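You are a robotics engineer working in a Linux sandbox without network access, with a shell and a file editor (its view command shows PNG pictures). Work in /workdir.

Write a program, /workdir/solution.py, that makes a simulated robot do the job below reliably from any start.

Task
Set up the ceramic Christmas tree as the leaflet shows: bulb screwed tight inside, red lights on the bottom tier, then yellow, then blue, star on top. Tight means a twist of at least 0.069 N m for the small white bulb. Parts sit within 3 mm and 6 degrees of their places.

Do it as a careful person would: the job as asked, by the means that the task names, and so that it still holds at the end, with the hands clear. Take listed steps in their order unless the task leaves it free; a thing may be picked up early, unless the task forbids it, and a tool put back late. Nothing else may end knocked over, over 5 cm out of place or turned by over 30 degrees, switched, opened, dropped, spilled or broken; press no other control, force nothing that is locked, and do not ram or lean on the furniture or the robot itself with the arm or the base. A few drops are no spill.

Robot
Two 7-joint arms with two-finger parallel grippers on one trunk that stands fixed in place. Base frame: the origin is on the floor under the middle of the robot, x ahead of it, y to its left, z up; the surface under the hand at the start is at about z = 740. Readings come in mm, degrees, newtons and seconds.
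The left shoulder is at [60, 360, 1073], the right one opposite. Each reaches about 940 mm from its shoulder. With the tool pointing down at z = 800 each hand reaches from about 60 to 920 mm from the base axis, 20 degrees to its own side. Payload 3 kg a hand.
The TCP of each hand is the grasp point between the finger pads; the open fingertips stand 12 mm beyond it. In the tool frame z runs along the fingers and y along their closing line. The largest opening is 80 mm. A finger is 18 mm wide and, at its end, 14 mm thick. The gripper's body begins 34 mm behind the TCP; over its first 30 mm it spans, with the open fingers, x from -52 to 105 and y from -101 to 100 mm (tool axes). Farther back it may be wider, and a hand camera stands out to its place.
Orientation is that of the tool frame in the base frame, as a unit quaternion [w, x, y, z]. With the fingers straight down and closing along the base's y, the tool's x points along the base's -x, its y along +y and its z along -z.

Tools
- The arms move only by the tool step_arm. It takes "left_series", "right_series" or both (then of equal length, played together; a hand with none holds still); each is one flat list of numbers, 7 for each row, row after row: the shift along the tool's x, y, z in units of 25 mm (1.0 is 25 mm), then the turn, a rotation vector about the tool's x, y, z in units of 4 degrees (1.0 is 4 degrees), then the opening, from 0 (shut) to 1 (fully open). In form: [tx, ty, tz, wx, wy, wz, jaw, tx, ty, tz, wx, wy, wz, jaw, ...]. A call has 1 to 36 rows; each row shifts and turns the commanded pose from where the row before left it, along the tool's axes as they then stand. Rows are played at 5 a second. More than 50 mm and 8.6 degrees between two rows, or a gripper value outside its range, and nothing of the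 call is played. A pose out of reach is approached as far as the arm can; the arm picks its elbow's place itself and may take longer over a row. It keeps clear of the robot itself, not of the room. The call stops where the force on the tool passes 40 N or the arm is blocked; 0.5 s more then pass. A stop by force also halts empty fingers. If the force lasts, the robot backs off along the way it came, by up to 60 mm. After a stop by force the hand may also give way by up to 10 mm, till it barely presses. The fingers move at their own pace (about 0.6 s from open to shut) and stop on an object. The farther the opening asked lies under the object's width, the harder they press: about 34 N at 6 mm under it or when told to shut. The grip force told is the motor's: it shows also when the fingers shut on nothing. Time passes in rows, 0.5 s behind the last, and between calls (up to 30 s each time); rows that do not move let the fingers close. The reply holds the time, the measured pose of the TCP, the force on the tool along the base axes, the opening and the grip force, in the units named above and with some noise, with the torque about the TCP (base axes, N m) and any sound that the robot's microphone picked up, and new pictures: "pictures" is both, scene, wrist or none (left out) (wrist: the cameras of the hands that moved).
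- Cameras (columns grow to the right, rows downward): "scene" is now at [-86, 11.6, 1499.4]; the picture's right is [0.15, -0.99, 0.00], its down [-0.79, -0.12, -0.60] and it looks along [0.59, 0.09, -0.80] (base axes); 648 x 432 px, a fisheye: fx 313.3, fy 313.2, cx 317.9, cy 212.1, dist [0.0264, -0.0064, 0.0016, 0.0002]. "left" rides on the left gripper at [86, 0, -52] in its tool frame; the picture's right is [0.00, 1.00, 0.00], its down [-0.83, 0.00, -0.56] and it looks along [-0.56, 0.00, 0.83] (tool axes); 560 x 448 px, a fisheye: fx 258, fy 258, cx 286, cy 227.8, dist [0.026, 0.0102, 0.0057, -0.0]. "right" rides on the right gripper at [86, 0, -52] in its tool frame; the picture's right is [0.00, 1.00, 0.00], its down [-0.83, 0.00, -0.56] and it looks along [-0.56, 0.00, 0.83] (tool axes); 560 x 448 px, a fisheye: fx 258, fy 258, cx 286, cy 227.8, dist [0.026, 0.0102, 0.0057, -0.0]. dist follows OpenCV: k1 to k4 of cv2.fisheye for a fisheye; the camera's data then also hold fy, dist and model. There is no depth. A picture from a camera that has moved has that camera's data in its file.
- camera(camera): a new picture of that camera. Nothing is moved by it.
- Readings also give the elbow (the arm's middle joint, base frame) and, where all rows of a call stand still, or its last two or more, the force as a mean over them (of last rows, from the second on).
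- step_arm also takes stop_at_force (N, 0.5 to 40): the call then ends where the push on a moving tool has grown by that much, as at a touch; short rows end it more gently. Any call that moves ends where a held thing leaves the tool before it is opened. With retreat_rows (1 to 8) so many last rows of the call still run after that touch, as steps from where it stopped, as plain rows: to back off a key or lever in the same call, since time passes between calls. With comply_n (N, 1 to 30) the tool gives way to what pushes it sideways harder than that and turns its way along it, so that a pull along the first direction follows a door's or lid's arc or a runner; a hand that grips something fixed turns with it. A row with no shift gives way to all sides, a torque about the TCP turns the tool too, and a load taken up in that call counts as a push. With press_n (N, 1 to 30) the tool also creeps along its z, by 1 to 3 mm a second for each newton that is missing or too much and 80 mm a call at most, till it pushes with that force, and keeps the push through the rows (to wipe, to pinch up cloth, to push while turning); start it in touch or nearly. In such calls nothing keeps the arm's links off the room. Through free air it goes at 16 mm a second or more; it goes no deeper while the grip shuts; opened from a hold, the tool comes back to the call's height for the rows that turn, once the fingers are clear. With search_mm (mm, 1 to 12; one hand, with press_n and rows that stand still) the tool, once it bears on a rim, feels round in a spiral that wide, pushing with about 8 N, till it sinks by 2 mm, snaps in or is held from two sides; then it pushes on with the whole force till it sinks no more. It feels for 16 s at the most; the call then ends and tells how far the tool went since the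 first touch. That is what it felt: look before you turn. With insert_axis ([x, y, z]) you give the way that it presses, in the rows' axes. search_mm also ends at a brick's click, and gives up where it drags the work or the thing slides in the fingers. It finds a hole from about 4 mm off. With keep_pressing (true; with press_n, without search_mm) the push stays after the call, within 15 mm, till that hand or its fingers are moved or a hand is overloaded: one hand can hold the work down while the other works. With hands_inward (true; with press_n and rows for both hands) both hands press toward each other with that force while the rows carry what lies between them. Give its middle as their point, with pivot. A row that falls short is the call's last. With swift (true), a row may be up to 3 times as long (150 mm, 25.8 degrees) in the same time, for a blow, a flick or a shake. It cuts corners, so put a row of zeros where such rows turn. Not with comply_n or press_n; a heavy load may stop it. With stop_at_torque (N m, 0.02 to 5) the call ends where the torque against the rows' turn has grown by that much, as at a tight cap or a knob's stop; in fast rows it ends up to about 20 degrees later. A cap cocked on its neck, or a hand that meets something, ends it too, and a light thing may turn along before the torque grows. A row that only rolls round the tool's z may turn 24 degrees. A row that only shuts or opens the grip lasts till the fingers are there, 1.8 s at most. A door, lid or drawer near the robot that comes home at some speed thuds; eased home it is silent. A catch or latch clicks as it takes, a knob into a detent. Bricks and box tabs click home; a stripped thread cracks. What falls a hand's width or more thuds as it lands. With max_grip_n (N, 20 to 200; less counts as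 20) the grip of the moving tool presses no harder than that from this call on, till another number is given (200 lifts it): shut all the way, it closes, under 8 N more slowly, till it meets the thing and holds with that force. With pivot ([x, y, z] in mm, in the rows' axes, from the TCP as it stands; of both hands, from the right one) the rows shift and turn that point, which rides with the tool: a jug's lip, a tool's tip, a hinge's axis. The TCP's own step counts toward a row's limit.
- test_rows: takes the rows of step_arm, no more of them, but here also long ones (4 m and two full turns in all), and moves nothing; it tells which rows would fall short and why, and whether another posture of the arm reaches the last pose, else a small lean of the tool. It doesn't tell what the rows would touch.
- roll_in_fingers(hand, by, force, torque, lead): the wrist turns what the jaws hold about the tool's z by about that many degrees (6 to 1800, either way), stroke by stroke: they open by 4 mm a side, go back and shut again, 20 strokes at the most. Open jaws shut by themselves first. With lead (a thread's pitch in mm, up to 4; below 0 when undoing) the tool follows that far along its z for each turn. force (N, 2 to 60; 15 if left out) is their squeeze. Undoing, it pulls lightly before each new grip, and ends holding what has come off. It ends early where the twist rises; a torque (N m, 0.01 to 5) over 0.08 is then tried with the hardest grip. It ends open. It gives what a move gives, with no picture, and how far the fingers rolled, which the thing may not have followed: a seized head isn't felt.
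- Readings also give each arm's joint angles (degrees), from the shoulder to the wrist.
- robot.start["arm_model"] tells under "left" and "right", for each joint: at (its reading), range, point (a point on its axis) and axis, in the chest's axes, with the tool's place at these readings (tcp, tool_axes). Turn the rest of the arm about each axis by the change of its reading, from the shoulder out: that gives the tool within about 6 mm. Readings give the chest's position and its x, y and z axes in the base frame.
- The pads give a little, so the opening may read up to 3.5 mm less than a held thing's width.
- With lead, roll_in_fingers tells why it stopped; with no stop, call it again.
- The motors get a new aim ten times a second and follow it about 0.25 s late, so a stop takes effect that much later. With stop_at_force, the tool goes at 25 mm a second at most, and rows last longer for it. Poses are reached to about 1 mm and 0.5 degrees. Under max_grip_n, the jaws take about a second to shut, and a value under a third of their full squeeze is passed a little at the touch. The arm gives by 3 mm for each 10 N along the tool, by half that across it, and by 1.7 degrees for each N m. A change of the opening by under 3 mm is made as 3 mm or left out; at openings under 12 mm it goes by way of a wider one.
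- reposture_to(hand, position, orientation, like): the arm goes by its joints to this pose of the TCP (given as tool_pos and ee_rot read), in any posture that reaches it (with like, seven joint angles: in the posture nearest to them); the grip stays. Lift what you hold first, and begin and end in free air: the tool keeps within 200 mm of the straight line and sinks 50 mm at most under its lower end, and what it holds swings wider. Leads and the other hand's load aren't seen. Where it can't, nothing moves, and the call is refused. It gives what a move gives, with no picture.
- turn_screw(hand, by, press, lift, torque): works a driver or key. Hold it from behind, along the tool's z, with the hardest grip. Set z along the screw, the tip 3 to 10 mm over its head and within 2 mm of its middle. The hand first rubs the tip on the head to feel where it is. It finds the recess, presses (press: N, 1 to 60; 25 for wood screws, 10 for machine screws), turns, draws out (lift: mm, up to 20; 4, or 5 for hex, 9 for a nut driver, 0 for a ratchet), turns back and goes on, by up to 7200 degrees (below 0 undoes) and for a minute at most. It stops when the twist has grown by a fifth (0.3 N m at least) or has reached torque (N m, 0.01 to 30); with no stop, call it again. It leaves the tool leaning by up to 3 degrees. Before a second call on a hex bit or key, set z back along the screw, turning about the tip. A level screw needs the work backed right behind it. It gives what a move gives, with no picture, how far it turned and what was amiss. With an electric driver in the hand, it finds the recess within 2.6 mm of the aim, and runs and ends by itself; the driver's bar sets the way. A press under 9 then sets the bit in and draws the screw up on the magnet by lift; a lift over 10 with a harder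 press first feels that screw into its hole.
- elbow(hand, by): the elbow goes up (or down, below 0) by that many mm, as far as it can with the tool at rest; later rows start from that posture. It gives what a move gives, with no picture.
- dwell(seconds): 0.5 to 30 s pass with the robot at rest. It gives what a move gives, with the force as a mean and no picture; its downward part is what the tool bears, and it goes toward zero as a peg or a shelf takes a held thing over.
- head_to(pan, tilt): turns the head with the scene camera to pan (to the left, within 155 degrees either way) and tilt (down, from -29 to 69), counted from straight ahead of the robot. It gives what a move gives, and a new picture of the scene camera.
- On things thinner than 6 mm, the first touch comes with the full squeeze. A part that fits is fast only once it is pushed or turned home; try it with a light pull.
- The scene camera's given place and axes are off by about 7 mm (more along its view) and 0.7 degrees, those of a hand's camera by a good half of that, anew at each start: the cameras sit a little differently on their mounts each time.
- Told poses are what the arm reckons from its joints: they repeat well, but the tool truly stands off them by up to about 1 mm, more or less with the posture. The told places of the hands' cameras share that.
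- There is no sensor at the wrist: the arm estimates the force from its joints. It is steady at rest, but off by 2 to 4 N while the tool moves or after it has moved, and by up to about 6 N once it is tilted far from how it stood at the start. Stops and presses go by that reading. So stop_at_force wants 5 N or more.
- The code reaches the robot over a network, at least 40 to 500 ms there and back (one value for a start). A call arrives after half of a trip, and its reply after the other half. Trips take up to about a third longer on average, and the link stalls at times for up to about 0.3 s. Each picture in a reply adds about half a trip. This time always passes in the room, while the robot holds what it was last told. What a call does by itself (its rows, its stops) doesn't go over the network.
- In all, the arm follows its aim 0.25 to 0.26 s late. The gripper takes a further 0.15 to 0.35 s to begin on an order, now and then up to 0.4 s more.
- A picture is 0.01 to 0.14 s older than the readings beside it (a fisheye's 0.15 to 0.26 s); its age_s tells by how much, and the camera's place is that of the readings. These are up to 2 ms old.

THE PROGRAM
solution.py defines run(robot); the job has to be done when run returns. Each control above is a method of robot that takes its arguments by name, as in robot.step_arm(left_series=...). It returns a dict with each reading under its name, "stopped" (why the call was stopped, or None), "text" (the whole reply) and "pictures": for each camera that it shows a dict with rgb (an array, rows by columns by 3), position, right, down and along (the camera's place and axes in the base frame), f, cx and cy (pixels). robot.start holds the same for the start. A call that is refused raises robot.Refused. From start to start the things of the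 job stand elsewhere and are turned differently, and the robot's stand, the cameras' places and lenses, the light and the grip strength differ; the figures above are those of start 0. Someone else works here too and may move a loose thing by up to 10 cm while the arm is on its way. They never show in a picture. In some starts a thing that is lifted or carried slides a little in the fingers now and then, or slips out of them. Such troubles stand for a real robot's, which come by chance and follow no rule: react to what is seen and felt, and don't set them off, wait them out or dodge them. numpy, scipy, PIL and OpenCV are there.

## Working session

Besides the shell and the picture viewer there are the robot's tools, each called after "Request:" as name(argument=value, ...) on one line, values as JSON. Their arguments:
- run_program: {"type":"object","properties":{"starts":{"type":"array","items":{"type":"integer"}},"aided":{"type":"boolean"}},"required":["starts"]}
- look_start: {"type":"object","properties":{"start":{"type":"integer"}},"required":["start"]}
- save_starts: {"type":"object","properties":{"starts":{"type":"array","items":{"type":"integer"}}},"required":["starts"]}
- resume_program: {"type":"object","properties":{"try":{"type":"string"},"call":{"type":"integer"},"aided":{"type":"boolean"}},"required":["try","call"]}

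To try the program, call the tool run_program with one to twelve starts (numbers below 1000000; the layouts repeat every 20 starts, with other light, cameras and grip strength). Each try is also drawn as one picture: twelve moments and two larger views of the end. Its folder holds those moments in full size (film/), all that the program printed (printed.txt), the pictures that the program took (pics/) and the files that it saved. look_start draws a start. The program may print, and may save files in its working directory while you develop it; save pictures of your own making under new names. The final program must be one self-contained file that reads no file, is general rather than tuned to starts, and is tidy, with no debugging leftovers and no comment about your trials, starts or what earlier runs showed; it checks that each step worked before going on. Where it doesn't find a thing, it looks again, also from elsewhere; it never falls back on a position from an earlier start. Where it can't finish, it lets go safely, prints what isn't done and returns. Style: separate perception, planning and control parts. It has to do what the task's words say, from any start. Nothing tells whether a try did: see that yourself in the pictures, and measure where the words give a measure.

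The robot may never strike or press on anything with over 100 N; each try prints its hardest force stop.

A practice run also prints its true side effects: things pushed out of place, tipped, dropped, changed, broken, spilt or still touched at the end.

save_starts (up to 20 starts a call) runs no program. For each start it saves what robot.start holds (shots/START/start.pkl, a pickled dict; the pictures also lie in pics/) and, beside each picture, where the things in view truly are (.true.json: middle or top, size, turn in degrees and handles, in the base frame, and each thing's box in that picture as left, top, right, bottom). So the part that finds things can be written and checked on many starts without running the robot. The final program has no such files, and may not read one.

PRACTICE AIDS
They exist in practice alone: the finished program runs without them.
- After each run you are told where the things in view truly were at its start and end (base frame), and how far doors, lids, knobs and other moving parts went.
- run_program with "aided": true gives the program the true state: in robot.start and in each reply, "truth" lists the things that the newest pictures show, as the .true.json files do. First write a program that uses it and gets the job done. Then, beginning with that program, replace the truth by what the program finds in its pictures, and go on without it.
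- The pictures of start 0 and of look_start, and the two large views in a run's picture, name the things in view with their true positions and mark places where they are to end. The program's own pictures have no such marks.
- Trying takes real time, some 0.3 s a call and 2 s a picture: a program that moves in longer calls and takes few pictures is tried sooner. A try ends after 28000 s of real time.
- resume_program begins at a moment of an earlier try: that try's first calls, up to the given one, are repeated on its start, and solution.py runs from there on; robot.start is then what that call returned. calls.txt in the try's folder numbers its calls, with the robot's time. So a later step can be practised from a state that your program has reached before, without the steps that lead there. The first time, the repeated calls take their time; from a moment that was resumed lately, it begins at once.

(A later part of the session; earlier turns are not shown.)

```bash
cd /workdir/dev; cat src/32_finding.py
```

```text
# ---- Finding the things

def find_footprint(views, feature, pieces, height, yaws=(0,), others=()):
    """The level pose at which the pieces, seen from above, match the feature best."""
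    cell = 4
    xs, ys = np.arange(*REACH_X, cell), np.arange(*REACH_Y, cell)
    share, count = vote(views, feature, grid(xs, ys, [height]), others)
    surely, maybe = (np.float32(np.where(count > 1, share, unknown)).reshape(len(xs), -1)
                     for unknown in (0, 0.7))
    half = int(np.linalg.norm(np.vstack(pieces)[:, :2], axis=1).max() / cell) + 8
    best = (0.15, None)
    for yaw in yaws:
        inside = np.zeros((2 * half + 1, 2 * half + 1), np.float32)
        for piece in pieces:
            corners = np.int32(np.round((piece @ turn(Z, yaw).T)[:, 1::-1] / cell)) + half
            cv2.fillConvexPoly(inside, cv2.convexHull(corners), 1)
        around = cv2.dilate(inside, np.ones((11, 11))) - cv2.dilate(inside, np.ones((3, 3)))
        match = (cv2.filter2D(surely, -1, inside / inside.sum())
                 - cv2.filter2D(maybe, -1, around / around.sum()))
        i, j = np.unravel_index(match.argmax(), match.shape)
        if match[i, j] > best[0]:
            best = (match[i, j], Pose((xs[i], ys[j], 0), turn(Z, yaw)))
    if best[1] is None:
        raise Setback(f"nothing {feature} of the right size is in sight")
    return best[1]


def confirmed(views, name, pose, spread, reaches, least, others=()):
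    """The thing, fitted to the views from a rough pose; it must show well enough."""
    pose, quality = fit_thing(views, Thing(name, SHAPES[name], pose), spread, reaches, others)
    if quality < least:
        raise Setback(f"the {name} is not to be seen where it was expected")
    return Thing(name, SHAPES[name], pose)


def find_tray(views):
    top = TABLE_HEIGHT + TRAY_HEIGHT
    pose = find_footprint(views, "tan", [rack.pieces[0] for rack in RACKS], top + 12,
                          range(0, 360, 2))
    return confirmed(views, "tray", pose.moved(top * Z), (5, 5, 5, 0.01, 0.01, 1), (8, 5, 3, 2), 0.4)


def find_leaflet(views, table):
    lower_part = LEAFLET.pieces[0] * (0.12, 1, 1)
    pose = find_footprint(views, "pale", [lower_part], table + 5, range(-60, 61, 3))
    return confirmed(views, "leaflet", pose.moved(table * Z), (15, 15, 0.5, 0.01, 0.01, 4),
                     (16, 10, 5, 3), 0.4)


def find_base(views, table, others):
    pose = find_footprint(views, "pale", BASE.pieces[:1], table + 20, others=others)
    return confirmed(views, "base", pose.moved((table + 5) * Z), (8, 8, 6, 5, 5, 0.01),
                     (10, 7, 4, 3, 2), 0.6, others)


def holes_in_sight(view, tree):
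    """The holes that the view looks into."""
    mouths, above = tree.pose.apply(HOLES), tree.pose.apply(HOLES + 6 * Z)
    steep = unit(view.camera.p - mouths) @ tree.pose.axis > 0.5
    return np.flatnonzero(steep & view.sees(mouths) & view.sees(above, [tree]))


def darkest_spot(view, pixel, reach):
    """The middle of the clearest hole near the pixel, or None."""
    offsets = grid(*[np.arange(-reach, reach + 0.1, 0.5)] * 2)
    values = view.sample("hole", pixel + offsets)
    best = offsets[values.argmax()]
    if values.max() < 0.35 or np.abs(best).max() == reach:
        return None
    offsets = np.round(pixel + best) + grid(*[np.arange(-2, 3)] * 2)
    values = view.sample("hole", offsets)
    return np.average(offsets, 0, np.maximum(values - 0.6 * values.max(), 0))


def fit_holes(views, tree, filled, spread, pivot=None, reaches=(6, 3)):
    """The tree's pose as its empty holes show it, and the share of them that bear it out."""
    def misfit(x):
        pose = adjusted(tree.pose, x, pivot)
        return [(view.project(pose.apply(HOLES[k])) - pixel) * 2 for view, k, pixel in found]

    pivot = tree.pose.p if pivot is None else pivot
    x, spread = np.zeros(6), np.array(spread, float)
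    expected = [(view, k) for view in views for k in holes_in_sight(view, tree) if k not in filled]
    for reach in reaches:
        pose = adjusted(tree.pose, x, pivot)
        found = [(view, k, darkest_spot(view, view.project(pose.apply(HOLES[k])), reach))
                 for view, k in expected]
        found = [sighting for sighting in found if sighting[2] is not None]
        if not found:
            return tree.pose, 0.0
        x = solve(misfit, x, spread)
    agreeing = np.sum(np.linalg.norm(misfit(x), axis=1) < 4)
    return adjusted(tree.pose, x, pivot), agreeing / len(expected)


def search_tree(views, rough, heights):
    """The few poses near the rough place at which the tree's holes or lights match best."""
    shifts, yaws = np.arange(-6, 7, 3), np.arange(0, 360, 3)
    places = grid(rough[0] + shifts, rough[1] + shifts, heights)
    turns = np.array([turn(Z, yaw) for yaw in yaws])
    scores = np.zeros((len(yaws), len(places)))
    for view, (hole, part) in itertools.product(views, zip(HOLES, HOLE_PARTS)):
        mouths = (turns @ hole)[:, None] + places
        middles = mouths.mean(1)
        weights = view.sees(middles) * ramp(unit(view.camera.p - middles)[:, 2], 0.4, 0.8)
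        scores += weights[:, None] * np.maximum(
            view.sample("near hole", view.project(mouths)).clip(0, 1),
            view.sample(FEATURES[part], view.project(mouths + 10 * Z)))
    best = scores.max(1)
    peaks = np.flatnonzero(best == ndimage.maximum_filter1d(best, 7, mode="wrap"))
    return [Pose(places[scores[i].argmax()], turns[i]) for i in peaks[np.argsort(-best[peaks])[:4]]]


def find_tree(views, table, others):
    """The tree, and which of its holes are filled."""
    def refined(pose):
        tree = Thing("tree", TREE, pose)
        filled = {k for k, part in enumerate(HOLE_PARTS) if vote(
            views, FEATURES[part], seat(tree, k).apply([BULK[part] * Z]), [tree])[0] > 0.5}
        tree.pose, quality = fit_holes(views, tree, filled, (3, 3, 2, 0.5, 0.5, 2))
        return quality + (1 - quality) * len(filled) / len(HOLES), tree, filled

    rough = find_footprint(views, "green", TREE.pieces[:1], table + 35, others=others)
    rough = confirmed(views, "tree", rough.moved((table + 20) * Z), (15, 15, 20, 0.01, 0.01, 0.01),
                      (20, 14, 9, 5), 0.2).pose.p
    heights = table + np.array([0, TRAY_HEIGHT, TREE_SEAT, TRAY_HEIGHT + TREE_SEAT])
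    poses = search_tree(views, rough, heights[np.argsort(abs(heights - rough[2]))[:2]])
    quality, tree, filled = max(map(refined, poses), key=lambda fit: fit[0])
    if quality < 0.5:
        raise Setback("the tree's holes are not to be seen")
    return tree, filled


def find_spots(views, feature, widths, heights, others):
    """Places where blobs of such a width line up in the views, the surest first."""
    lines = []
    for view in views:
        _, _, stats, centres = cv2.connectedComponentsWithStats(np.uint8(view.map(feature) > 0.5))
        for area, ray in zip(stats[1:, cv2.CC_STAT_AREA], view.rays(centres[1:])):
            ranges = (heights - view.camera.p[2]) / min(ray[2], -0.05)
            width = np.sqrt(area) * ranges / view.focus[0]
            points = view.camera.p + ranges[:, None] * ray
            lines.append(points[(width > widths[0]) & (width < widths[1]) & (ranges < 700)
                                & (points[:, 0] > REACH_X[0])])
    spots = []
    for points in filter(len, lines):
        share, count = vote(views, feature, points)
        points = points[share * count > 1.5]
        if len(points):
            share, count = vote(views, feature, points, others)
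            evidence = (share - 0.55) * count
            if evidence.max() > 0.7:
                spots.append((evidence.max(), points[evidence > 0.9 * evidence.max()].mean(0)))
    kept = []
    for _, point in sorted(spots, key=lambda spot: -spot[0]):
        if all(np.linalg.norm(point - other) > widths[1] / 2 for other in kept):
            kept.append(point)
    return kept


def coloured_share(views, name, poses, others=()):
    """How much of a small part's inside shows its colours, at each of the poses."""
    shares = []
    for feature, piece in LOOKS[name][0]:
        core = (0.75 * piece + 0.25 * piece.mean(0))[::1 + len(piece) // 24]
        share, count = vote(views, feature, np.array([pose.apply(core) for pose in poses]), others)
        shares.append(np.where(count > 0, share, 0.7).mean(1))
    return np.mean(shares, 0)


def identify(views, name, centre, floors, others):
    """The pose of a small part whose bulk lies about the centre, and how well it fits.

    Most likely it stands or lies on one of the floors; it may also be raised, or lean.
    """
    def likeliest(headings, tilt, height):
        turns = [turn(Z, heading) @ turn(Y, tilt) @ turn(Z, roll)
                 for heading in headings for roll in rolls]
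        poses = [Pose((*centre[:2], height) - BULK[name] * R[:, 2], R) for R in turns]
        return poses[coloured_share(views, name, poses).argmax()]

    def consider(tilt, height, rise, sway, favour):
        guesses = [likeliest(np.arange(0, 360, 15) if tilt else [0], tilt, height)]
        if tilt == 90:
            flipped = heading_of(guesses[0].axis) + np.arange(135, 226, 15)
            guesses.append(likeliest(flipped, tilt, height))
        for guess in guesses:
            pose, quality = fit_thing(views, Thing(name, SHAPES[name], guess),
                                      (4, 4, rise, sway, sway, 20), reaches, others)
            share = coloured_share(views, name, [pose], others)[0]
            fits.append((pose, (2 * quality + share) / 3 + favour))

    rolls = range(0, 180, 15) if name == "star" else [0]
    reaches, fits = reaches_for(views, centre, (5, 3, 1.5, 1)), []
    for floor in floors:
        for tilt, height, sway in ((0, BULK[name], 0.3), (90, LYING_HEIGHTS[name], 1)):
            if abs(floor + height - centre[2]) < 10:
                consider(tilt, floor + height, 0.5, sway, 0.03)
    if name == "star" or not any(quality > 0.9 for _, quality in fits):
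        consider(0, centre[2], 4, 0.5, 0)
        consider(90, centre[2], 4, 6, -0.04)
        consider(40, centre[2], 4, 20, -0.12)
    return max(fits, key=lambda fit: fit[1])


# ---- Things in the hand

def follow_hold(views, name, hold, height, others=()):
    """How a part sits in the fingers by the hand's own views, and how well they bear that out.

    They tell little along their line of sight, so that much is kept as it was.
    """
    def slid(x):
        return adjusted(hold, np.r_[x[:3] @ np.array([np.cross(Y, sight), sight, Y]), 0, x[3], 0],
                        contact)

    contact = hold.apply(height * Z)
    sight = unit(contact - CAMERA_MOUNT.p)
    x, quality = fit_edges(views, edges_of(name, others), lambda x, view: view.tool @ slid(x),
                           (3, 0.5, 0.3, 1), reaches_for(views, views[0].tool.p, (4, 2, 1)))
    return slid(x), quality


def fit_hold(holders, name, hold, height):
    """How a part sits in the fingers by both hands' views, and how well they bear that out.

    The holders give, for each view, the pose of the hand that holds the part. That pose is less
    sure in the views of the other hand.
    """
    def place(x, view):
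        shift = np.zeros(3) if view.tool is holders[view] else x[6:]
        return holders[view].moved(shift) @ adjusted(hold, x, contact)

    contact, views = hold.apply(height * Z), list(holders)
    x, quality = fit_edges(views, edges_of(name), place, (4, 0.3, 4, 0.5, 12, 0.5, 2, 2, 2),
                           reaches_for(views, holders[views[0]].apply(contact), (4, 3, 1.5, 1)))
    return adjusted(hold, x, contact), quality


def search_hold(holders, name, hold, height):
    """How a part sits in the fingers after it may have slid or swivelled a good deal."""
    contact = hold.apply(height * Z)
    guesses = [adjusted(hold, np.array([dx, 0, dz, 0, angle, 0]), contact) for dx, dz, angle in
               grid(np.arange(-9, 10, 3), np.arange(-9, 10, 3), np.arange(-60, 61, 12))]
    shares = sum(coloured_share([view], name, [holder @ guess for guess in guesses])
                 for view, holder in holders.items())
    starts = [hold] + [guesses[k] for k in np.argsort(-shares)[:5]]
    fitted, quality = max((fit_hold(holders, name, start, height) for start in starts),
                          key=lambda fit: fit[1])
    if quality < 0.5:
        raise Setback(f"it can't be seen how the {name} part sits in the fingers")
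    return fitted


def tree_in_hand(view, filled, hold):
    """How the tree hangs in the fingers."""
    tree = Thing("tree", TREE, view.tool @ hold)
    pose, quality = fit_holes([view], tree, filled, (1, 1, 2, 2, 2, 1), view.tool.p, (10, 5, 3))
    return view.tool.inverse() @ pose if quality > 0.5 else hold


class Scene:
    """What is known of the things on the table."""

    def __init__(self, views):
        """Finds the things that stay where they are; the others are left to update."""
        self.tray = find_tray(views)
        self.tray.floor = True
        self.table = Thing("table", TABLE, self.tray.pose.stepped(-TRAY_HEIGHT * Z), floor=True)
        self.racks = [Thing("rack", rack, self.tray.pose) for rack in RACKS]
        self.leaflet = find_leaflet(views, self.height)
        self.tree = self.base = None
        self.loose, self.held, self.filled, self.bulb_in = [], [], set(), False

    def update(self, views, held):
        """Finds anew all that can move, but for the parts that are held."""
        self.tree, self.filled = find_tree(views, self.height, [self.leaflet])
        if self.tree_up:
            self.base = Thing("base", BASE, self.tree.pose.stepped(-TREE_SEAT * Z))
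        else:
            self.base = find_base(views, self.height, [self.leaflet, self.tree])
        self.held, self.loose = [part.name for part in held], []
        for name in ("star", "bulb", *COLOURS):
            if self.missing(name):
                self.loose += self.find_parts(views, name)[:self.missing(name)]

    def find_parts(self, views, name):
        """The parts of that name that the views show apart from the known things, surest first."""
        large, small = [self.leaflet, self.tree, self.base], self.loose + self.mounted()
        found, parts = [], []
        for spot in find_spots(views, FEATURES[name], BLOB_WIDTHS[name],
                               self.height + np.arange(3, 250, 2), large):
            open_views = [view for view in views if view.sees(spot[None], large)[0]]
            if len(open_views) < 2 or min(thing.distance(spot) for thing in large + small) < 3:
                continue
            pose, quality = identify(open_views, name, spot, self.floors_near(spot), self.racks)
            part = Thing(name, SHAPES[name], pose)
            if quality > 0.45 and min(thing.distance(part.points()).min() for thing in large) > -3:
                found.append((quality, part))
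        for _, part in sorted(found, key=lambda pair: -pair[0]):
            if all(other.distance(part.middle) > 2 for other in small + parts):
                parts.append(part)
        return parts

    def confirm(self, part, views):
        """Checks in a first close view that a small part is still there."""
        part.pose, quality = fit_thing(views, part, (4, 4, 0.5, 1, 1, 6),
                                       reaches_for(views, part.middle, (7, 4, 2)), self.racks)
        if coloured_share(views, part.name, [part.pose], self.racks)[0] < 0.4:
            raise Setback(f"the {part.name} part is not where it was")

    def refind(self, thing, views):
        """Brings a thing's pose up to date from close views."""
        if thing is self.tree:
            pose, quality = fit_holes(views, thing, self.filled, (3, 3, 2, 0.5, 0.5, 1.5),
                                      reaches=reaches_for(views, thing.middle, (5, 2)))
        elif thing is self.base:
            floor = self.floor_under(thing.pose.p)
            if abs(floor - thing.pose.p[2]) < 3:
                thing.pose = Pose((*thing.pose.p[:2], floor), thing.pose.R)
            pose, quality = fit_thing(views, thing, (3, 3, 0.5, 1, 1, 0.01),
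                                      reaches_for(views, thing.middle, (6, 3, 1.5)),
                                      [self.tree, *self.mounted()])
        else:
            bulk = thing.pose.apply(BULK[thing.name] * Z)
            pose, quality = identify(views, thing.name, bulk, self.floors_near(bulk), self.racks)
        if quality < 0.5:
            raise Setback(f"the {thing.name} is not where it was")
        thing.pose = pose

    def refine(self, part, views):
        """The same for a small part that is between the open fingers in the last view."""
        sway = 0.3 if part.pose.tilt < 5 else 1.5
        pose, quality = fit_thing(views, part, (1.5, 1.5, 0.6, sway, sway, 3),
                                  reaches_for(views, part.middle, (2, 1)), self.racks)
        if quality < 0.5:
            raise Setback(f"the {part.name} part has moved")
        part.pose = pose

    def accept(self, name, hole, views):
        """Checks that a part has stayed in the place where it was let go, and notes that."""
        if name == "bulb":
            self.bulb_in = True
            return
        part = Thing(name, SHAPES[name], seat(self.tree, hole))
        pose, quality = fit_thing(views, part, (2, 2, 3, 4, 4, 4),
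                                  reaches_for(views, part.middle, (4, 2, 1)), [self.tree])
        if quality < 0.5 or np.linalg.norm(pose.p - part.pose.p) > 3:
            raise Setback(f"the {name} part doesn't sit in its hole")
        self.filled.add(hole)

    @property
    def height(self):
        return self.table.pose.p[2]

    @property
    def tree_up(self):
        return self.tree.pose.p[2] > self.height + TREE_SEAT - 10

    @property
    def tree_seated(self):
        base_height = self.floor_under(self.tree.pose.p)
        return abs(self.tree.pose.p[2] - base_height - TREE_SEAT) < 4 and self.tree.pose.tilt < 3

    def tree_place(self):
        return Pose(self.base.pose.apply(TREE_SEAT * Z), straightened(self.tree.pose).R)

    def empty_holes(self, name):
        return [k for k, part in enumerate(HOLE_PARTS) if part == name and k not in self.filled]

    def missing(self, name):
        """How many parts of that name are neither in their places, nor held, nor found."""
        wanted = int(not self.bulb_in) if name == "bulb" else len(self.empty_holes(name))
        return max(0, wanted - self.held.count(name) - len(self.parts(name)))

    def complete(self):
        return not any(self.missing(name) for name in BULK)

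    def places(self, name):
        """The poses at which a part of that name is to be let go, by the numbers of the holes."""
        if name == "bulb":
            return {None: self.base.pose.stepped(BULB_ON_THREAD * Z)}
        return {k: seat(self.tree, k).stepped(3 * Z) for k in self.empty_holes(name)}

    def parts(self, name):
        return [part for part in self.loose if part.name == name]

    def mounted(self):
        """The parts that are in their places and can be seen."""
        parts = [Thing(HOLE_PARTS[k], SHAPES[HOLE_PARTS[k]], seat(self.tree, k)) for k in self.filled]
        if self.bulb_in and not self.tree_up:
            parts.append(Thing("bulb", BULB, self.base.pose.stepped(BULB_ON_THREAD * Z)))
        return parts

    def things(self, without=()):
        things = [self.table, self.tray, *self.racks, self.leaflet, self.base, self.tree, *self.loose]
        return [thing for thing in things if thing not in without] + (
            [] if self.tree in without else self.mounted())

    def floor_under(self, point):
        """The height of the table or tray below the point."""
        over_tray = self.tray.distance(np.array([*point[:2], self.height + TRAY_HEIGHT / 2])) < 0
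        return self.height + TRAY_HEIGHT * over_tray

    def floors_near(self, point):
        return {self.floor_under(point + offset) for offset in ring(7, 0, 8)}

    def with_tree_at(self, pose):
        """A copy of the scene, with the tree elsewhere."""
        other = copy.copy(self)
        other.tree = Thing("tree", TREE, pose)
        return other
```

```bash
cd /workdir/dev; cat src/40_planning.py src/42_grips.py
```

```text
# ======================================================================================
# Planning: postures, clearances, paths and grips
# ======================================================================================

SIDES = {"left": 1, "right": -1}
OTHER_SIDE = {"left": "right", "right": "left"}


class Arm:
    """The kinematics of one arm, for many postures at once."""

    NEUTRAL = np.array([10, 10, 5, 110, 0, 70, -45.0])
    PULL = np.array([120, 120, 90, 200, 110, 200, 300.0])
    COMFORT = np.array([(-120, 120), (-70, 70), (-120, 120), (50, 150), (-120, 120), (30, 150),
                        (-185, 95.0)])
    SEEDS = np.array([NEUTRAL, (50, 30, -40, 100, 50, 70, 0), (-30, 30, 50, 100, -50, 70, 0)])
    RADII = np.array([55, 55, 60, 55, 55, 80, 80, 80, 90, 80.0])

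    def __init__(self, start, side):
        model = start["arm_model"][side]
        chest = Pose(start["chest position"], np.transpose(start["chest axes"]))
        self.zero = np.array(model["at"], float)
        self.limits = np.array(model["range"], float) + (6, -6)
        self.limits[3, 0], self.limits[5, 0] = 25, 12    # neither stretched nor a straight wrist
        self.points = chest.apply(model["point"])
        self.axes = unit(np.array(model["axis"]) @ chest.R.T)
        self.cross = np.array([np.cross(np.eye(3), axis) for axis in self.axes])
        self.tool = chest @ Pose(model["tcp"],
                                 Rotation.from_matrix(np.transpose(model["tool_axes"])).as_matrix())
        self.rest = self.solve(np.array([(330, SIDES[side] * 520, 1150)]), DOWN[None])[0][0]

    def chain(self, q):
        """The tool's places and orientations, and the joints' points and axes."""
        a = np.radians(q - self.zero)[..., None, None]
        turns = np.eye(3) + np.sin(a) * self.cross + (1 - np.cos(a)) * (self.cross @ self.cross)
        R, shift = np.tile(np.eye(3), (len(q), 1, 1)), np.zeros((len(q), 3))
        points, axes = np.empty((len(q), 7, 3)), np.empty((len(q), 7, 3))
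        for i in range(7):
            points[:, i], axes[:, i] = R @ self.points[i] + shift, R @ self.axes[i]
            R = R @ turns[:, i]
            shift = points[:, i] - R @ self.points[i]
        return R @ self.tool.p + shift, R @ self.tool.R, points, axes

    def pose(self, q):
        p, R, _, _ = self.chain(q[None])
        return Pose(p[0], R[0])

    def balls(self, q):
        """The middles of balls that cover the wrist, the forearm and the upper arm."""
        p, R, points, axes = self.chain(q)
        shoulder, elbow, wrist = points[:, 1], points[:, 3], points[:, 5]
        return np.stack([p - 180 * R[..., 2], p - 230 * R[..., 2], wrist,
                         wrist - 55 * axes[:, 5], wrist + 55 * axes[:, 5],
                         *[wrist + t * (elbow - wrist) for t in (0.3, 0.5, 0.75, 1)],
                         (shoulder + elbow) / 2], 1)

    def strain(self, q):
        """How awkward the postures are, and the slope of that."""
        over = (q - np.clip(q, *self.COMFORT.T)) / 15
        off = (q - self.NEUTRAL) / self.PULL
        return (over ** 2 + off ** 2).sum(1), 2 * over / 15 + 2 * off / self.PULL

    def settle(self, p, R, q, steps, easing):
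        """Moves postures onto the poses; gives them with their strain, infinite if they fail."""
        q, middle = q.copy(), self.limits[6].mean()
        for step in range(steps + 1):
            at, facing, points, axes = self.chain(q)
            error = np.hstack([(p - at) / 300,
                               Rotation.from_matrix(R @ facing.swapaxes(1, 2)).as_rotvec()])
            if step == steps:
                break
            J = np.concatenate([np.cross(axes, at[:, None] - points) / 300, axes], 2)
            ease = np.clip(-self.strain(q)[1] * easing * (step < steps - 4), -0.15, 0.15)
            rest = error - np.einsum("nij,ni->nj", J, ease)
            weights = np.linalg.solve(J.swapaxes(1, 2) @ J + 0.002 * np.eye(6), rest[..., None])
            change = ease + (J @ weights)[..., 0]
            q += np.degrees(change / np.maximum(1, np.abs(change).max(1, keepdims=True) / 0.5))
            q[:, 6] = (q[:, 6] - middle + 180) % 360 - 180 + middle
            q[:, :6] = np.clip(q[:, :6], *self.limits[:6].T)
        reached = (np.abs(error).max(1) < 0.003) & (np.abs(q[:, 6] - middle)
                                                    < self.limits[6, 1] - middle)
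        return q, np.where(reached, self.strain(q)[0], np.inf)

    def solve(self, p, R):
        """The least awkward posture for each pose."""
        count, seeds = len(p), len(self.SEEDS)
        q, strain = self.settle(np.repeat(p, seeds, 0), np.repeat(R, seeds, 0),
                                np.tile(self.SEEDS, (count, 1)), 30, 3.0)
        best = np.arange(count) * seeds + strain.reshape(count, seeds).argmin(1)
        return q[best], strain[best]


class Space:
    """The room as one hand finds it: obstacles, its opening, and what it carries."""

    BODY = np.vstack([block.surface(14) for block in HAND_BLOCKS])
    BODY_MARGIN, ARM_MARGIN, FAR = 4, 8, 30

    def __init__(self, arm, things, opening, load=None):
        self.arm, self.things = arm, things
        blocks = finger_blocks(opening)
        fingers = [b.surface(4) for b in blocks[:2]] + [b.surface(8) for b in blocks[2:]]
        near = np.vstack(fingers + ([load.points()] if load else []))
        self.cloud = np.vstack([near, self.BODY])
        self.margins = np.r_[np.zeros(len(near)), np.full(len(self.BODY), self.BODY_MARGIN)]

    def gaps(self, points, margins):
        """For each set of points, its least gap to the obstacles and that to the floors."""
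        flat, margins = points.reshape(-1, 3), np.tile(margins, len(points))
        reach = margins.max() + self.FAR
        gaps = np.full((2, len(flat)), float(self.FAR))
        low, high = flat.min(0) - reach, flat.max(0) + reach
        for thing in self.things:
            corners = thing.points()
            first, last = corners.min(0), corners.max(0)
            if (first > high).any() or (last < low).any():
                continue
            near = np.flatnonzero(flat[:, 2] < last[2] + reach)
            for i in (0, 1):
                near = near[(flat[near, i] > first[i] - reach) & (flat[near, i] < last[i] + reach)]
            if len(near):
                row = gaps[int(thing.floor)]
                row[near] = np.minimum(row[near], thing.distance(flat[near]) - margins[near])
        return gaps.reshape(2, len(points), -1).min(2)

    def hand_gaps(self, p, R):
        return self.gaps(self.cloud @ R.swapaxes(1, 2) + p[:, None], self.margins)

    def arm_gap(self, q):
        return self.gaps(self.arm.balls(q), self.arm.RADII + self.ARM_MARGIN).min(0)

    def posture_gap(self, q):
        return np.minimum(self.hand_gaps(*self.arm.chain(q)[:2]).min(0), self.arm_gap(q))

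    def rate(self, routes, least=1.0, ample=6.0):
        """Rates routes, which are lists of tool poses of one length, passed in straight lines.

        Gives a score for each (minus infinity if it can't be done) and its first posture.
        """
        p = np.array([[pose.p for pose in route] for route in routes])
        R = np.array([[pose.R for pose in route] for route in routes])
        gap, strain = np.full(len(routes), float(ample)), np.zeros(len(routes))
        q = np.zeros((len(routes), 7))
        for k in reversed(range(p.shape[1])):
            live = np.flatnonzero(gap >= least)
            if len(live):
                to_things, to_floors = self.hand_gaps(p[live, k], R[live, k])
                gap[live] = np.minimum(gap[live], np.where(to_floors > 0.3, to_things, -np.inf))
        live = np.flatnonzero(gap >= least)
        for k in reversed(range(p.shape[1])):
            if not len(live):
                break
            if k == p.shape[1] - 1:
                found, cost = self.arm.solve(p[live, k], R[live, k])
            else:
                found, cost = self.arm.settle(p[live, k], R[live, k], q[live], 8, 0.0)
                cost[np.abs(found - q[live]).max(1) > 100] = np.inf
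            cost[self.arm_gap(found) < 0] = np.inf
            q[live], strain[live] = found, np.maximum(strain[live], cost)
            live = live[np.isfinite(cost)]
        return np.where(gap >= least, gap - ample - strain, -np.inf), q

    def transit(self, start, goal):
        """Postures that lead from one to the other by straight moves of the joints."""
        wanted = min(20, *self.posture_gap(np.array([start, goal]))) - 2

        def clear(*postures):
            return all(self.posture_gap(np.linspace(a, b, 2 + int(np.abs(b - a).max() / 3))).min()
                       >= wanted for a, b in zip(postures, postures[1:]))

        def raised(q, height):
            pose = self.arm.pose(q)
            p = np.array([[*pose.p[:2], max(height, pose.p[2] + 10)]])
            return self.arm.settle(p, pose.R[None], q[None], 12, 0.0)[0][0]

        if clear(start, goal):
            return [goal]
        lowest = min(self.arm.pose(q).p[2] for q in (start, goal))
        heights = lowest + np.array([50, 100, 170, 250, 330])
        for height in heights:
            first, last = raised(start, height), raised(goal, height)
            for way in ([first], [last], [first, last]):
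                if clear(start, *way, goal):
                    return [*way, goal]
        random = np.random.default_rng(0)
        for _ in range(150):
            first, last = (raised(q, random.choice(heights)) for q in (start, goal))
            between = np.clip((first + last) / 2 + random.normal(0, 25, 7), *self.arm.limits.T)
            if clear(first, between, last) and clear(start, first) and clear(last, goal):
                return [first, between, last, goal]
        raise Setback("there is no free way for the arm")


def arm_as_things(arm, q, pose, opening):
    """An arm with its hand, as obstacles for the other one."""
    return [Thing("arm", Balls(arm.balls(q[None])[0], arm.RADII), Pose()),
            *hand_as_things(pose, opening)]


# ---- Grips, and the choice of hand, grip and place

class Grip:
    """A way to hold a thing: its pose in the tool frame and its width between the pads.

    The pads meet its axis at the height, that depth beyond the TCP. With a positive slant its
    lower end turns toward the hand's camera.
    """

    def __init__(self, width, height, depth, slant=0, roll=0, swing=0):
        R = turn(Z, swing) @ turn(Y, slant) @ DOWN @ turn(Z, roll)
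        self.pose = Pose(depth * Z - height * R[:, 2], R)
        self.width, self.height, self.opening = width, height, width + 9

    def centred(self, hold):
        """The thing's pose in the tool frame, once the pads have closed on it."""
        contact = hold.apply(self.height * Z)
        axis = unit(hold.axis * (1, 0, 1)) if abs(hold.axis[1]) < 0.5 else hold.axis
        return adjusted(hold, np.r_[-contact[1] * Y, np.degrees(np.cross(hold.axis, axis))], contact)


def lying_grip(name, slant, height, width=None, **more):
    """A grip on a lying part, as deep as the floor lets the fingers' corners go."""
    lean, radius = np.radians(abs(abs(slant) - 90)), LYING_HEIGHTS[name]
    depth = FINGERTIP - (min(radius - 0.8, 7) - 9 * np.sin(lean)) / np.cos(lean)
    return Grip(width or 2 * radius, height, depth, slant, **more)


# Grips with which a part can be put in its place, and further ones that only serve to move it.
GRIPS = {"bulb": [lying_grip("bulb", slant, 27) for slant in (-70, -80, -90)]
         + [Grip(21, 27, 7, slant) for slant in (50, 30, 0, -45)],
         "star": [Grip(10, 33, 4, slant) for slant in (30, 15, 0, -30)]
         + [lying_grip("star", slant, 22, 25, roll=90) for slant in (-90, -80)]}
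SPARE_GRIPS = {"bulb": [lying_grip("bulb", side * slant, 27) for slant in (90, 70, 110, 125)
                        for side in (1, -1)] + [lying_grip("bulb", 90, 24, 47, swing=90)],
               "star": [lying_grip("star", slant, 24, 25, roll=90) for slant in (80, 115, -115)]}
for colour in COLOURS:
    GRIPS[colour] = ([Grip(11.6, 20, 8, slant) for slant in (30, 20, 10, 0)]
                     + [lying_grip(colour, slant, 20) for slant in (-70, -80, -90)]
                     + [Grip(11.6, 20, 8, -45)])
    SPARE_GRIPS[colour] = ([lying_grip(colour, slant, 20 + (abs(slant) - 90) / 9)
                            for slant in (80, 70, 55, 100, 110, 120, -100, -110, -120, -130, -138)]
                           + [Grip(11.6, 20, 8, -25), lying_grip(colour, 90, 17, 34, swing=90)])
CARRYING_GRIPS = {"tree": Grip(35, 156, 0), "base": Grip(58, 39, 8)}
SCREWING_GRIP = Grip(21, 32, 0)

# A way for a hand: to which goal, at what roll about the goal's axis, and through which poses.
# The last of them is the tool's pose at the goal; the posture is that for the first.
Way = collections.namedtuple("Way", "goal roll route score side posture", defaults=[None] * 3)


def back(tool, distance, up=0):
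    """The tool drawn back along its fingers, and raised."""
    return tool.stepped(-distance * Z).moved(up * Z)


def pick_route(tool):
    return [back(tool, *step) for step in
            ((110, 0), (40, 0), (20, 0), (10, 0), (0, 50), (0, 25), (0, 10), (0, 0))]


def put_route(tool):
    return [back(tool, *step) for step in
            ((50, 80), (35, 35), (15, 22), (0, 14), (35, 0), (15, 0), (0, 0))]


def carry_route(tool, target, height):
    """From one pose to the other, at that height of the TCP."""
    first, last = (Pose((*pose.p[:2], height), R) for pose, R in
                   ((tool, straightened(tool).R), (target, target.R)))
    shift, rotation = first.step_to(last)
    return [first.stepped(shift * k / 4, rotation * k / 4) for k in range(5)] + [target]


def straightened(pose):
    """The pose, turned so that its axis is plumb."""
    plumb = Z * np.sign(pose.axis[2])
    return Pose(pose.p, turn(np.degrees(np.cross(pose.axis, plumb))) @ pose.R)


def tool_for(goal, roll, hold):
    """The tool's pose when what it holds is at the goal, rolled about its own axis."""
    return goal.stepped(rotation=roll * Z) @ hold.inverse()


def best_of(ways):
    return max(filter(None, ways), key=lambda way: way.score, default=None)


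class Planner:
    """Chooses among the ways to take and to place things, with the other arm at rest."""

    AMPLE = -1.5        # the score of a way that needs no bettering
    ROLLS = range(0, 360, 15)

    def __init__(self, arms, scene, ignored=()):
        self.arms, self.scene, self.ignored = arms, scene, ignored

    def choose(self, side, ways, opening, without=(), least=1.5, costs=0):
        """The best of the ways that keep the least gap to all things, or None."""
        if not ways:
            return None
        other = self.arms[OTHER_SIDE[side]]
        resting = arm_as_things(other, other.rest, other.pose(other.rest), FULLY_OPEN)
        space = Space(self.arms[side], self.scene.things([*without, *self.ignored]) + resting,
                      opening)
        scores, postures = space.rate([way.route for way in ways], least)
        scores -= np.add(costs, [10 * abs(way.route[-1].R[2, 1]) for way in ways])
        k = scores.argmax()
        if np.isfinite(scores[k]):
            return ways[k]._replace(score=scores[k], side=side, posture=postures[k])
        return None

    def pick(self, side, part, grip, least=1.5, near=None):
        """The best way to grip the part from above; with near, only ways close to that pose."""
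        if part.name == "star":
            frame, rolls = part.pose, (0, 180)
        else:
            frame, rolls = Pose.along(part.pose.p, part.pose.axis), self.ROLLS
        tools = {roll: tool_for(frame, roll, grip.pose) for roll in rolls}
        ways = [Way(part, roll, pick_route(tool)) for roll, tool in tools.items()
                if tool.axis[2] < -0.65 and not (near and np.linalg.norm(near.step_to(tool)[1]) > 25)]
        return self.choose(side, ways, grip.opening, [part], least)

    def picks(self, part, grips):
        """All ways to take the part, each with its grip."""
        for grip, side in itertools.product(grips, self.arms):
            if pick := self.pick(side, part, grip):
                yield pick, grip

    def put(self, side, name, grip, hold=None, least=1.5):
        """The best way to set a small part into a place that is meant for it."""
        ways = [Way(key, roll, put_route(tool_for(place, roll, hold or grip.pose)))
                for key, place in self.scene.places(name).items()
                for roll in ((0, 180) if name == "star" else self.ROLLS)]
        return self.choose(side, ways, grip.opening, least=least)

    def direct_pick(self, part):
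        """The best way to take the part so that it can be put in its place, with its grip."""
        best, grips = (-np.inf, None), GRIPS[part.name]
        for pick, grip in self.picks(part, grips):
            if put := self.put(pick.side, part.name, grip):
                score = pick.score + put.score - grips.index(grip) / 3
                if score > best[0]:
                    best = (score, (pick, grip))
                if score > 2 * self.AMPLE:
                    break
        return best[1]

    def any_pick(self, part):
        """The best way to take the part at all, with its grip."""
        return max(self.picks(part, GRIPS[part.name] + SPARE_GRIPS[part.name]),
                   key=lambda pair: pair[0].score, default=None)

    def obstacle_to(self, part):
        """A loose part or the tree that has to go before the part can be taken, or None."""
        near = [thing for thing in (*self.scene.loose, self.scene.tree)
                if thing is not part and thing.distance(part.middle) < 200]
        near.sort(key=lambda thing: (thing is self.scene.tree, thing.distance(part.middle)))
        for count, thing in enumerate(near, 1):
            if Planner(self.arms, self.scene, near[:count]).any_pick(part):
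                return thing
        return None

    def tree_turn(self, part):
        """A pose for the tree, turned so that the part can be put in, or None."""
        best = (-np.inf, None)
        for pick, grip in self.picks(part, GRIPS[part.name]):
            for angle in sorted(range(-165, 181, 15), key=abs)[1:]:
                pose = self.scene.tree.pose.stepped(rotation=angle * Z)
                put = Planner(self.arms, self.scene.with_tree_at(pose)).put(
                    pick.side, part.name, grip, least=2)
                if put and put.score - abs(angle) / 60 > best[0]:
                    best = (put.score - abs(angle) / 60, pose)
            if best[1]:
                break
        return best[1]

    def carry(self, thing, goals, lift):
        """The best way to carry the tree or the base, upright, to one of the poses."""
        grip, ways = CARRYING_GRIPS[thing.name], []
        for goal, roll in itertools.product(goals, self.ROLLS):
            tool, target = (tool_for(pose, roll, grip.pose) for pose in (thing.pose, goal))
            path = carry_route(tool, target, max(tool.p[2], target.p[2]) + lift)
            ways.append(Way(goal, roll, [back(tool, 110), tool, *path]))
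        return best_of(self.choose(side, ways, grip.opening, [thing]) for side in self.arms)

    def free_spots(self, thing, radius, room):
        """Level spots on the tray and the table with that room round a thing, the nearest first."""
        scene = self.scene
        local = grid(np.arange(radius - TABLE_FRONT, 131, 15), np.arange(-420, 421, 15), [0])
        beyond = (np.abs(local) - TRAY.high)[:, :2].max(1)
        local[:, 2] = -TRAY_HEIGHT * (beyond > 0)
        spots = scene.tray.pose.apply(local[(beyond < -min(radius, 50)) | (beyond > radius + 5)])
        spots = spots[spots[:, 0] > 320]
        for other, height in itertools.product(scene.things([thing]), (8, 25)):
            if not other.floor:
                spots = spots[other.distance(spots + height * Z) > radius + room]
        return spots[np.argsort(np.linalg.norm(spots - thing.pose.p, axis=1))]

    def aside(self, side, part, grip, hold):
        """A way to put a part down where either hand can take it again with the plainest grip.

        The part's pose tells where it is, and whether it is to stand or to lie.
        """
        scene, axis, lying = self.scene, part.pose.axis, part.pose.tilt > 45
        if lying:
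            level = turn(Z, -heading_of(axis)) @ turn(unit(np.cross(Z, axis)), 90 - part.pose.tilt)
            resting = Pose((-BULK[part.name], 0, LYING_HEIGHTS[part.name]), level @ part.pose.R)
            headings = np.arange(-105, 106, 15)
        else:
            resting, headings = Pose(R=straightened(part.pose).R), np.arange(0, 360, 30)
        spots = self.free_spots(part, 25, 20)
        for thing, room in ((scene.base, 170), (scene.tree, 130), (scene.leaflet, 130)):
            spots = spots[thing.distance(spots + 10 * Z) > room]
        best = (-1, None)
        for spot in spots[::max(1, len(spots) // 25)]:
            goals = [Pose(spot, turn(Z, heading)) @ resting for heading in headings]
            ways = [Way(goal, 0, pick_route(goal.moved(Z) @ hold.inverse())) for goal in goals]
            if way := self.choose(side, ways, grip.opening, costs=lying * abs(headings) / 60):
                moved = Thing(part.name, part.shape, way.goal)
                grip_then = next(self.picks(moved, GRIPS[part.name]), (None, grip))[1]
                hands = sum(pick.score > -4 for pick, _ in self.picks(moved, [grip_then]))
                best = max(best, (hands, way), key=lambda pair: pair[0])
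                if hands == 2:
                    break
        return best[1]

    def tree_aside(self, part):
        """The best way to set the tree down far from the part and clear of the base."""
        tree = self.scene.tree
        spots = [spot for spot in self.free_spots(tree, 90, 12)
                 if flat_distance(spot, part.middle) > 280
                 and flat_distance(spot, self.scene.base.pose.p) > 200]
        goals = [Pose(spot, straightened(tree.pose).R) for spot in spots[:60:6]]
        return next(filter(None, (self.carry(tree, [goal], 90) for goal in goals)), None)

    def steadier_base(self):
        """A pose near by where the base stands more surely on the tray or off it, or None."""
        scene, base = self.scene, self.scene.base
        shifts = grid(*[np.arange(-40, 41, 5)] * 2, [0])
        shifts = shifts[np.argsort(np.linalg.norm(shifts, axis=1))]
        spots = base.pose.p + shifts[np.linalg.norm(shifts, axis=1) <= 40]
        beyond = (np.abs(scene.tray.pose.local(spots)) - TRAY.high)[:, :2].max(1)
        support = np.where(beyond > 65, 40, np.minimum(-beyond, 40))
        if support[0] > 30:
            return None
        for other in scene.things([base]):
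            if not other.floor:
                support[other.distance(np.c_[spots[:, :2], np.full(len(spots), scene.height + 18)])
                        < 68] = -100
        best = spots[support.argmax()]
        if support.max() < max(support[0] + 10, 8):
            return None
        return Pose((*best[:2], scene.floor_under(best)), straightened(base.pose).R)

    def parts_in_the_way(self):
        """The loose parts that would be out of reach with the tree on its base."""
        future = self.scene.with_tree_at(self.scene.tree_place())
        future.filled = set(range(len(HOLES) - 1))
        planner = Planner(self.arms, future)
        return [part for part in self.scene.loose
                if future.tree.distance(part.points()).min() < 8
                or not any(planner.picks(part, GRIPS[part.name] + SPARE_GRIPS[part.name]))]
```

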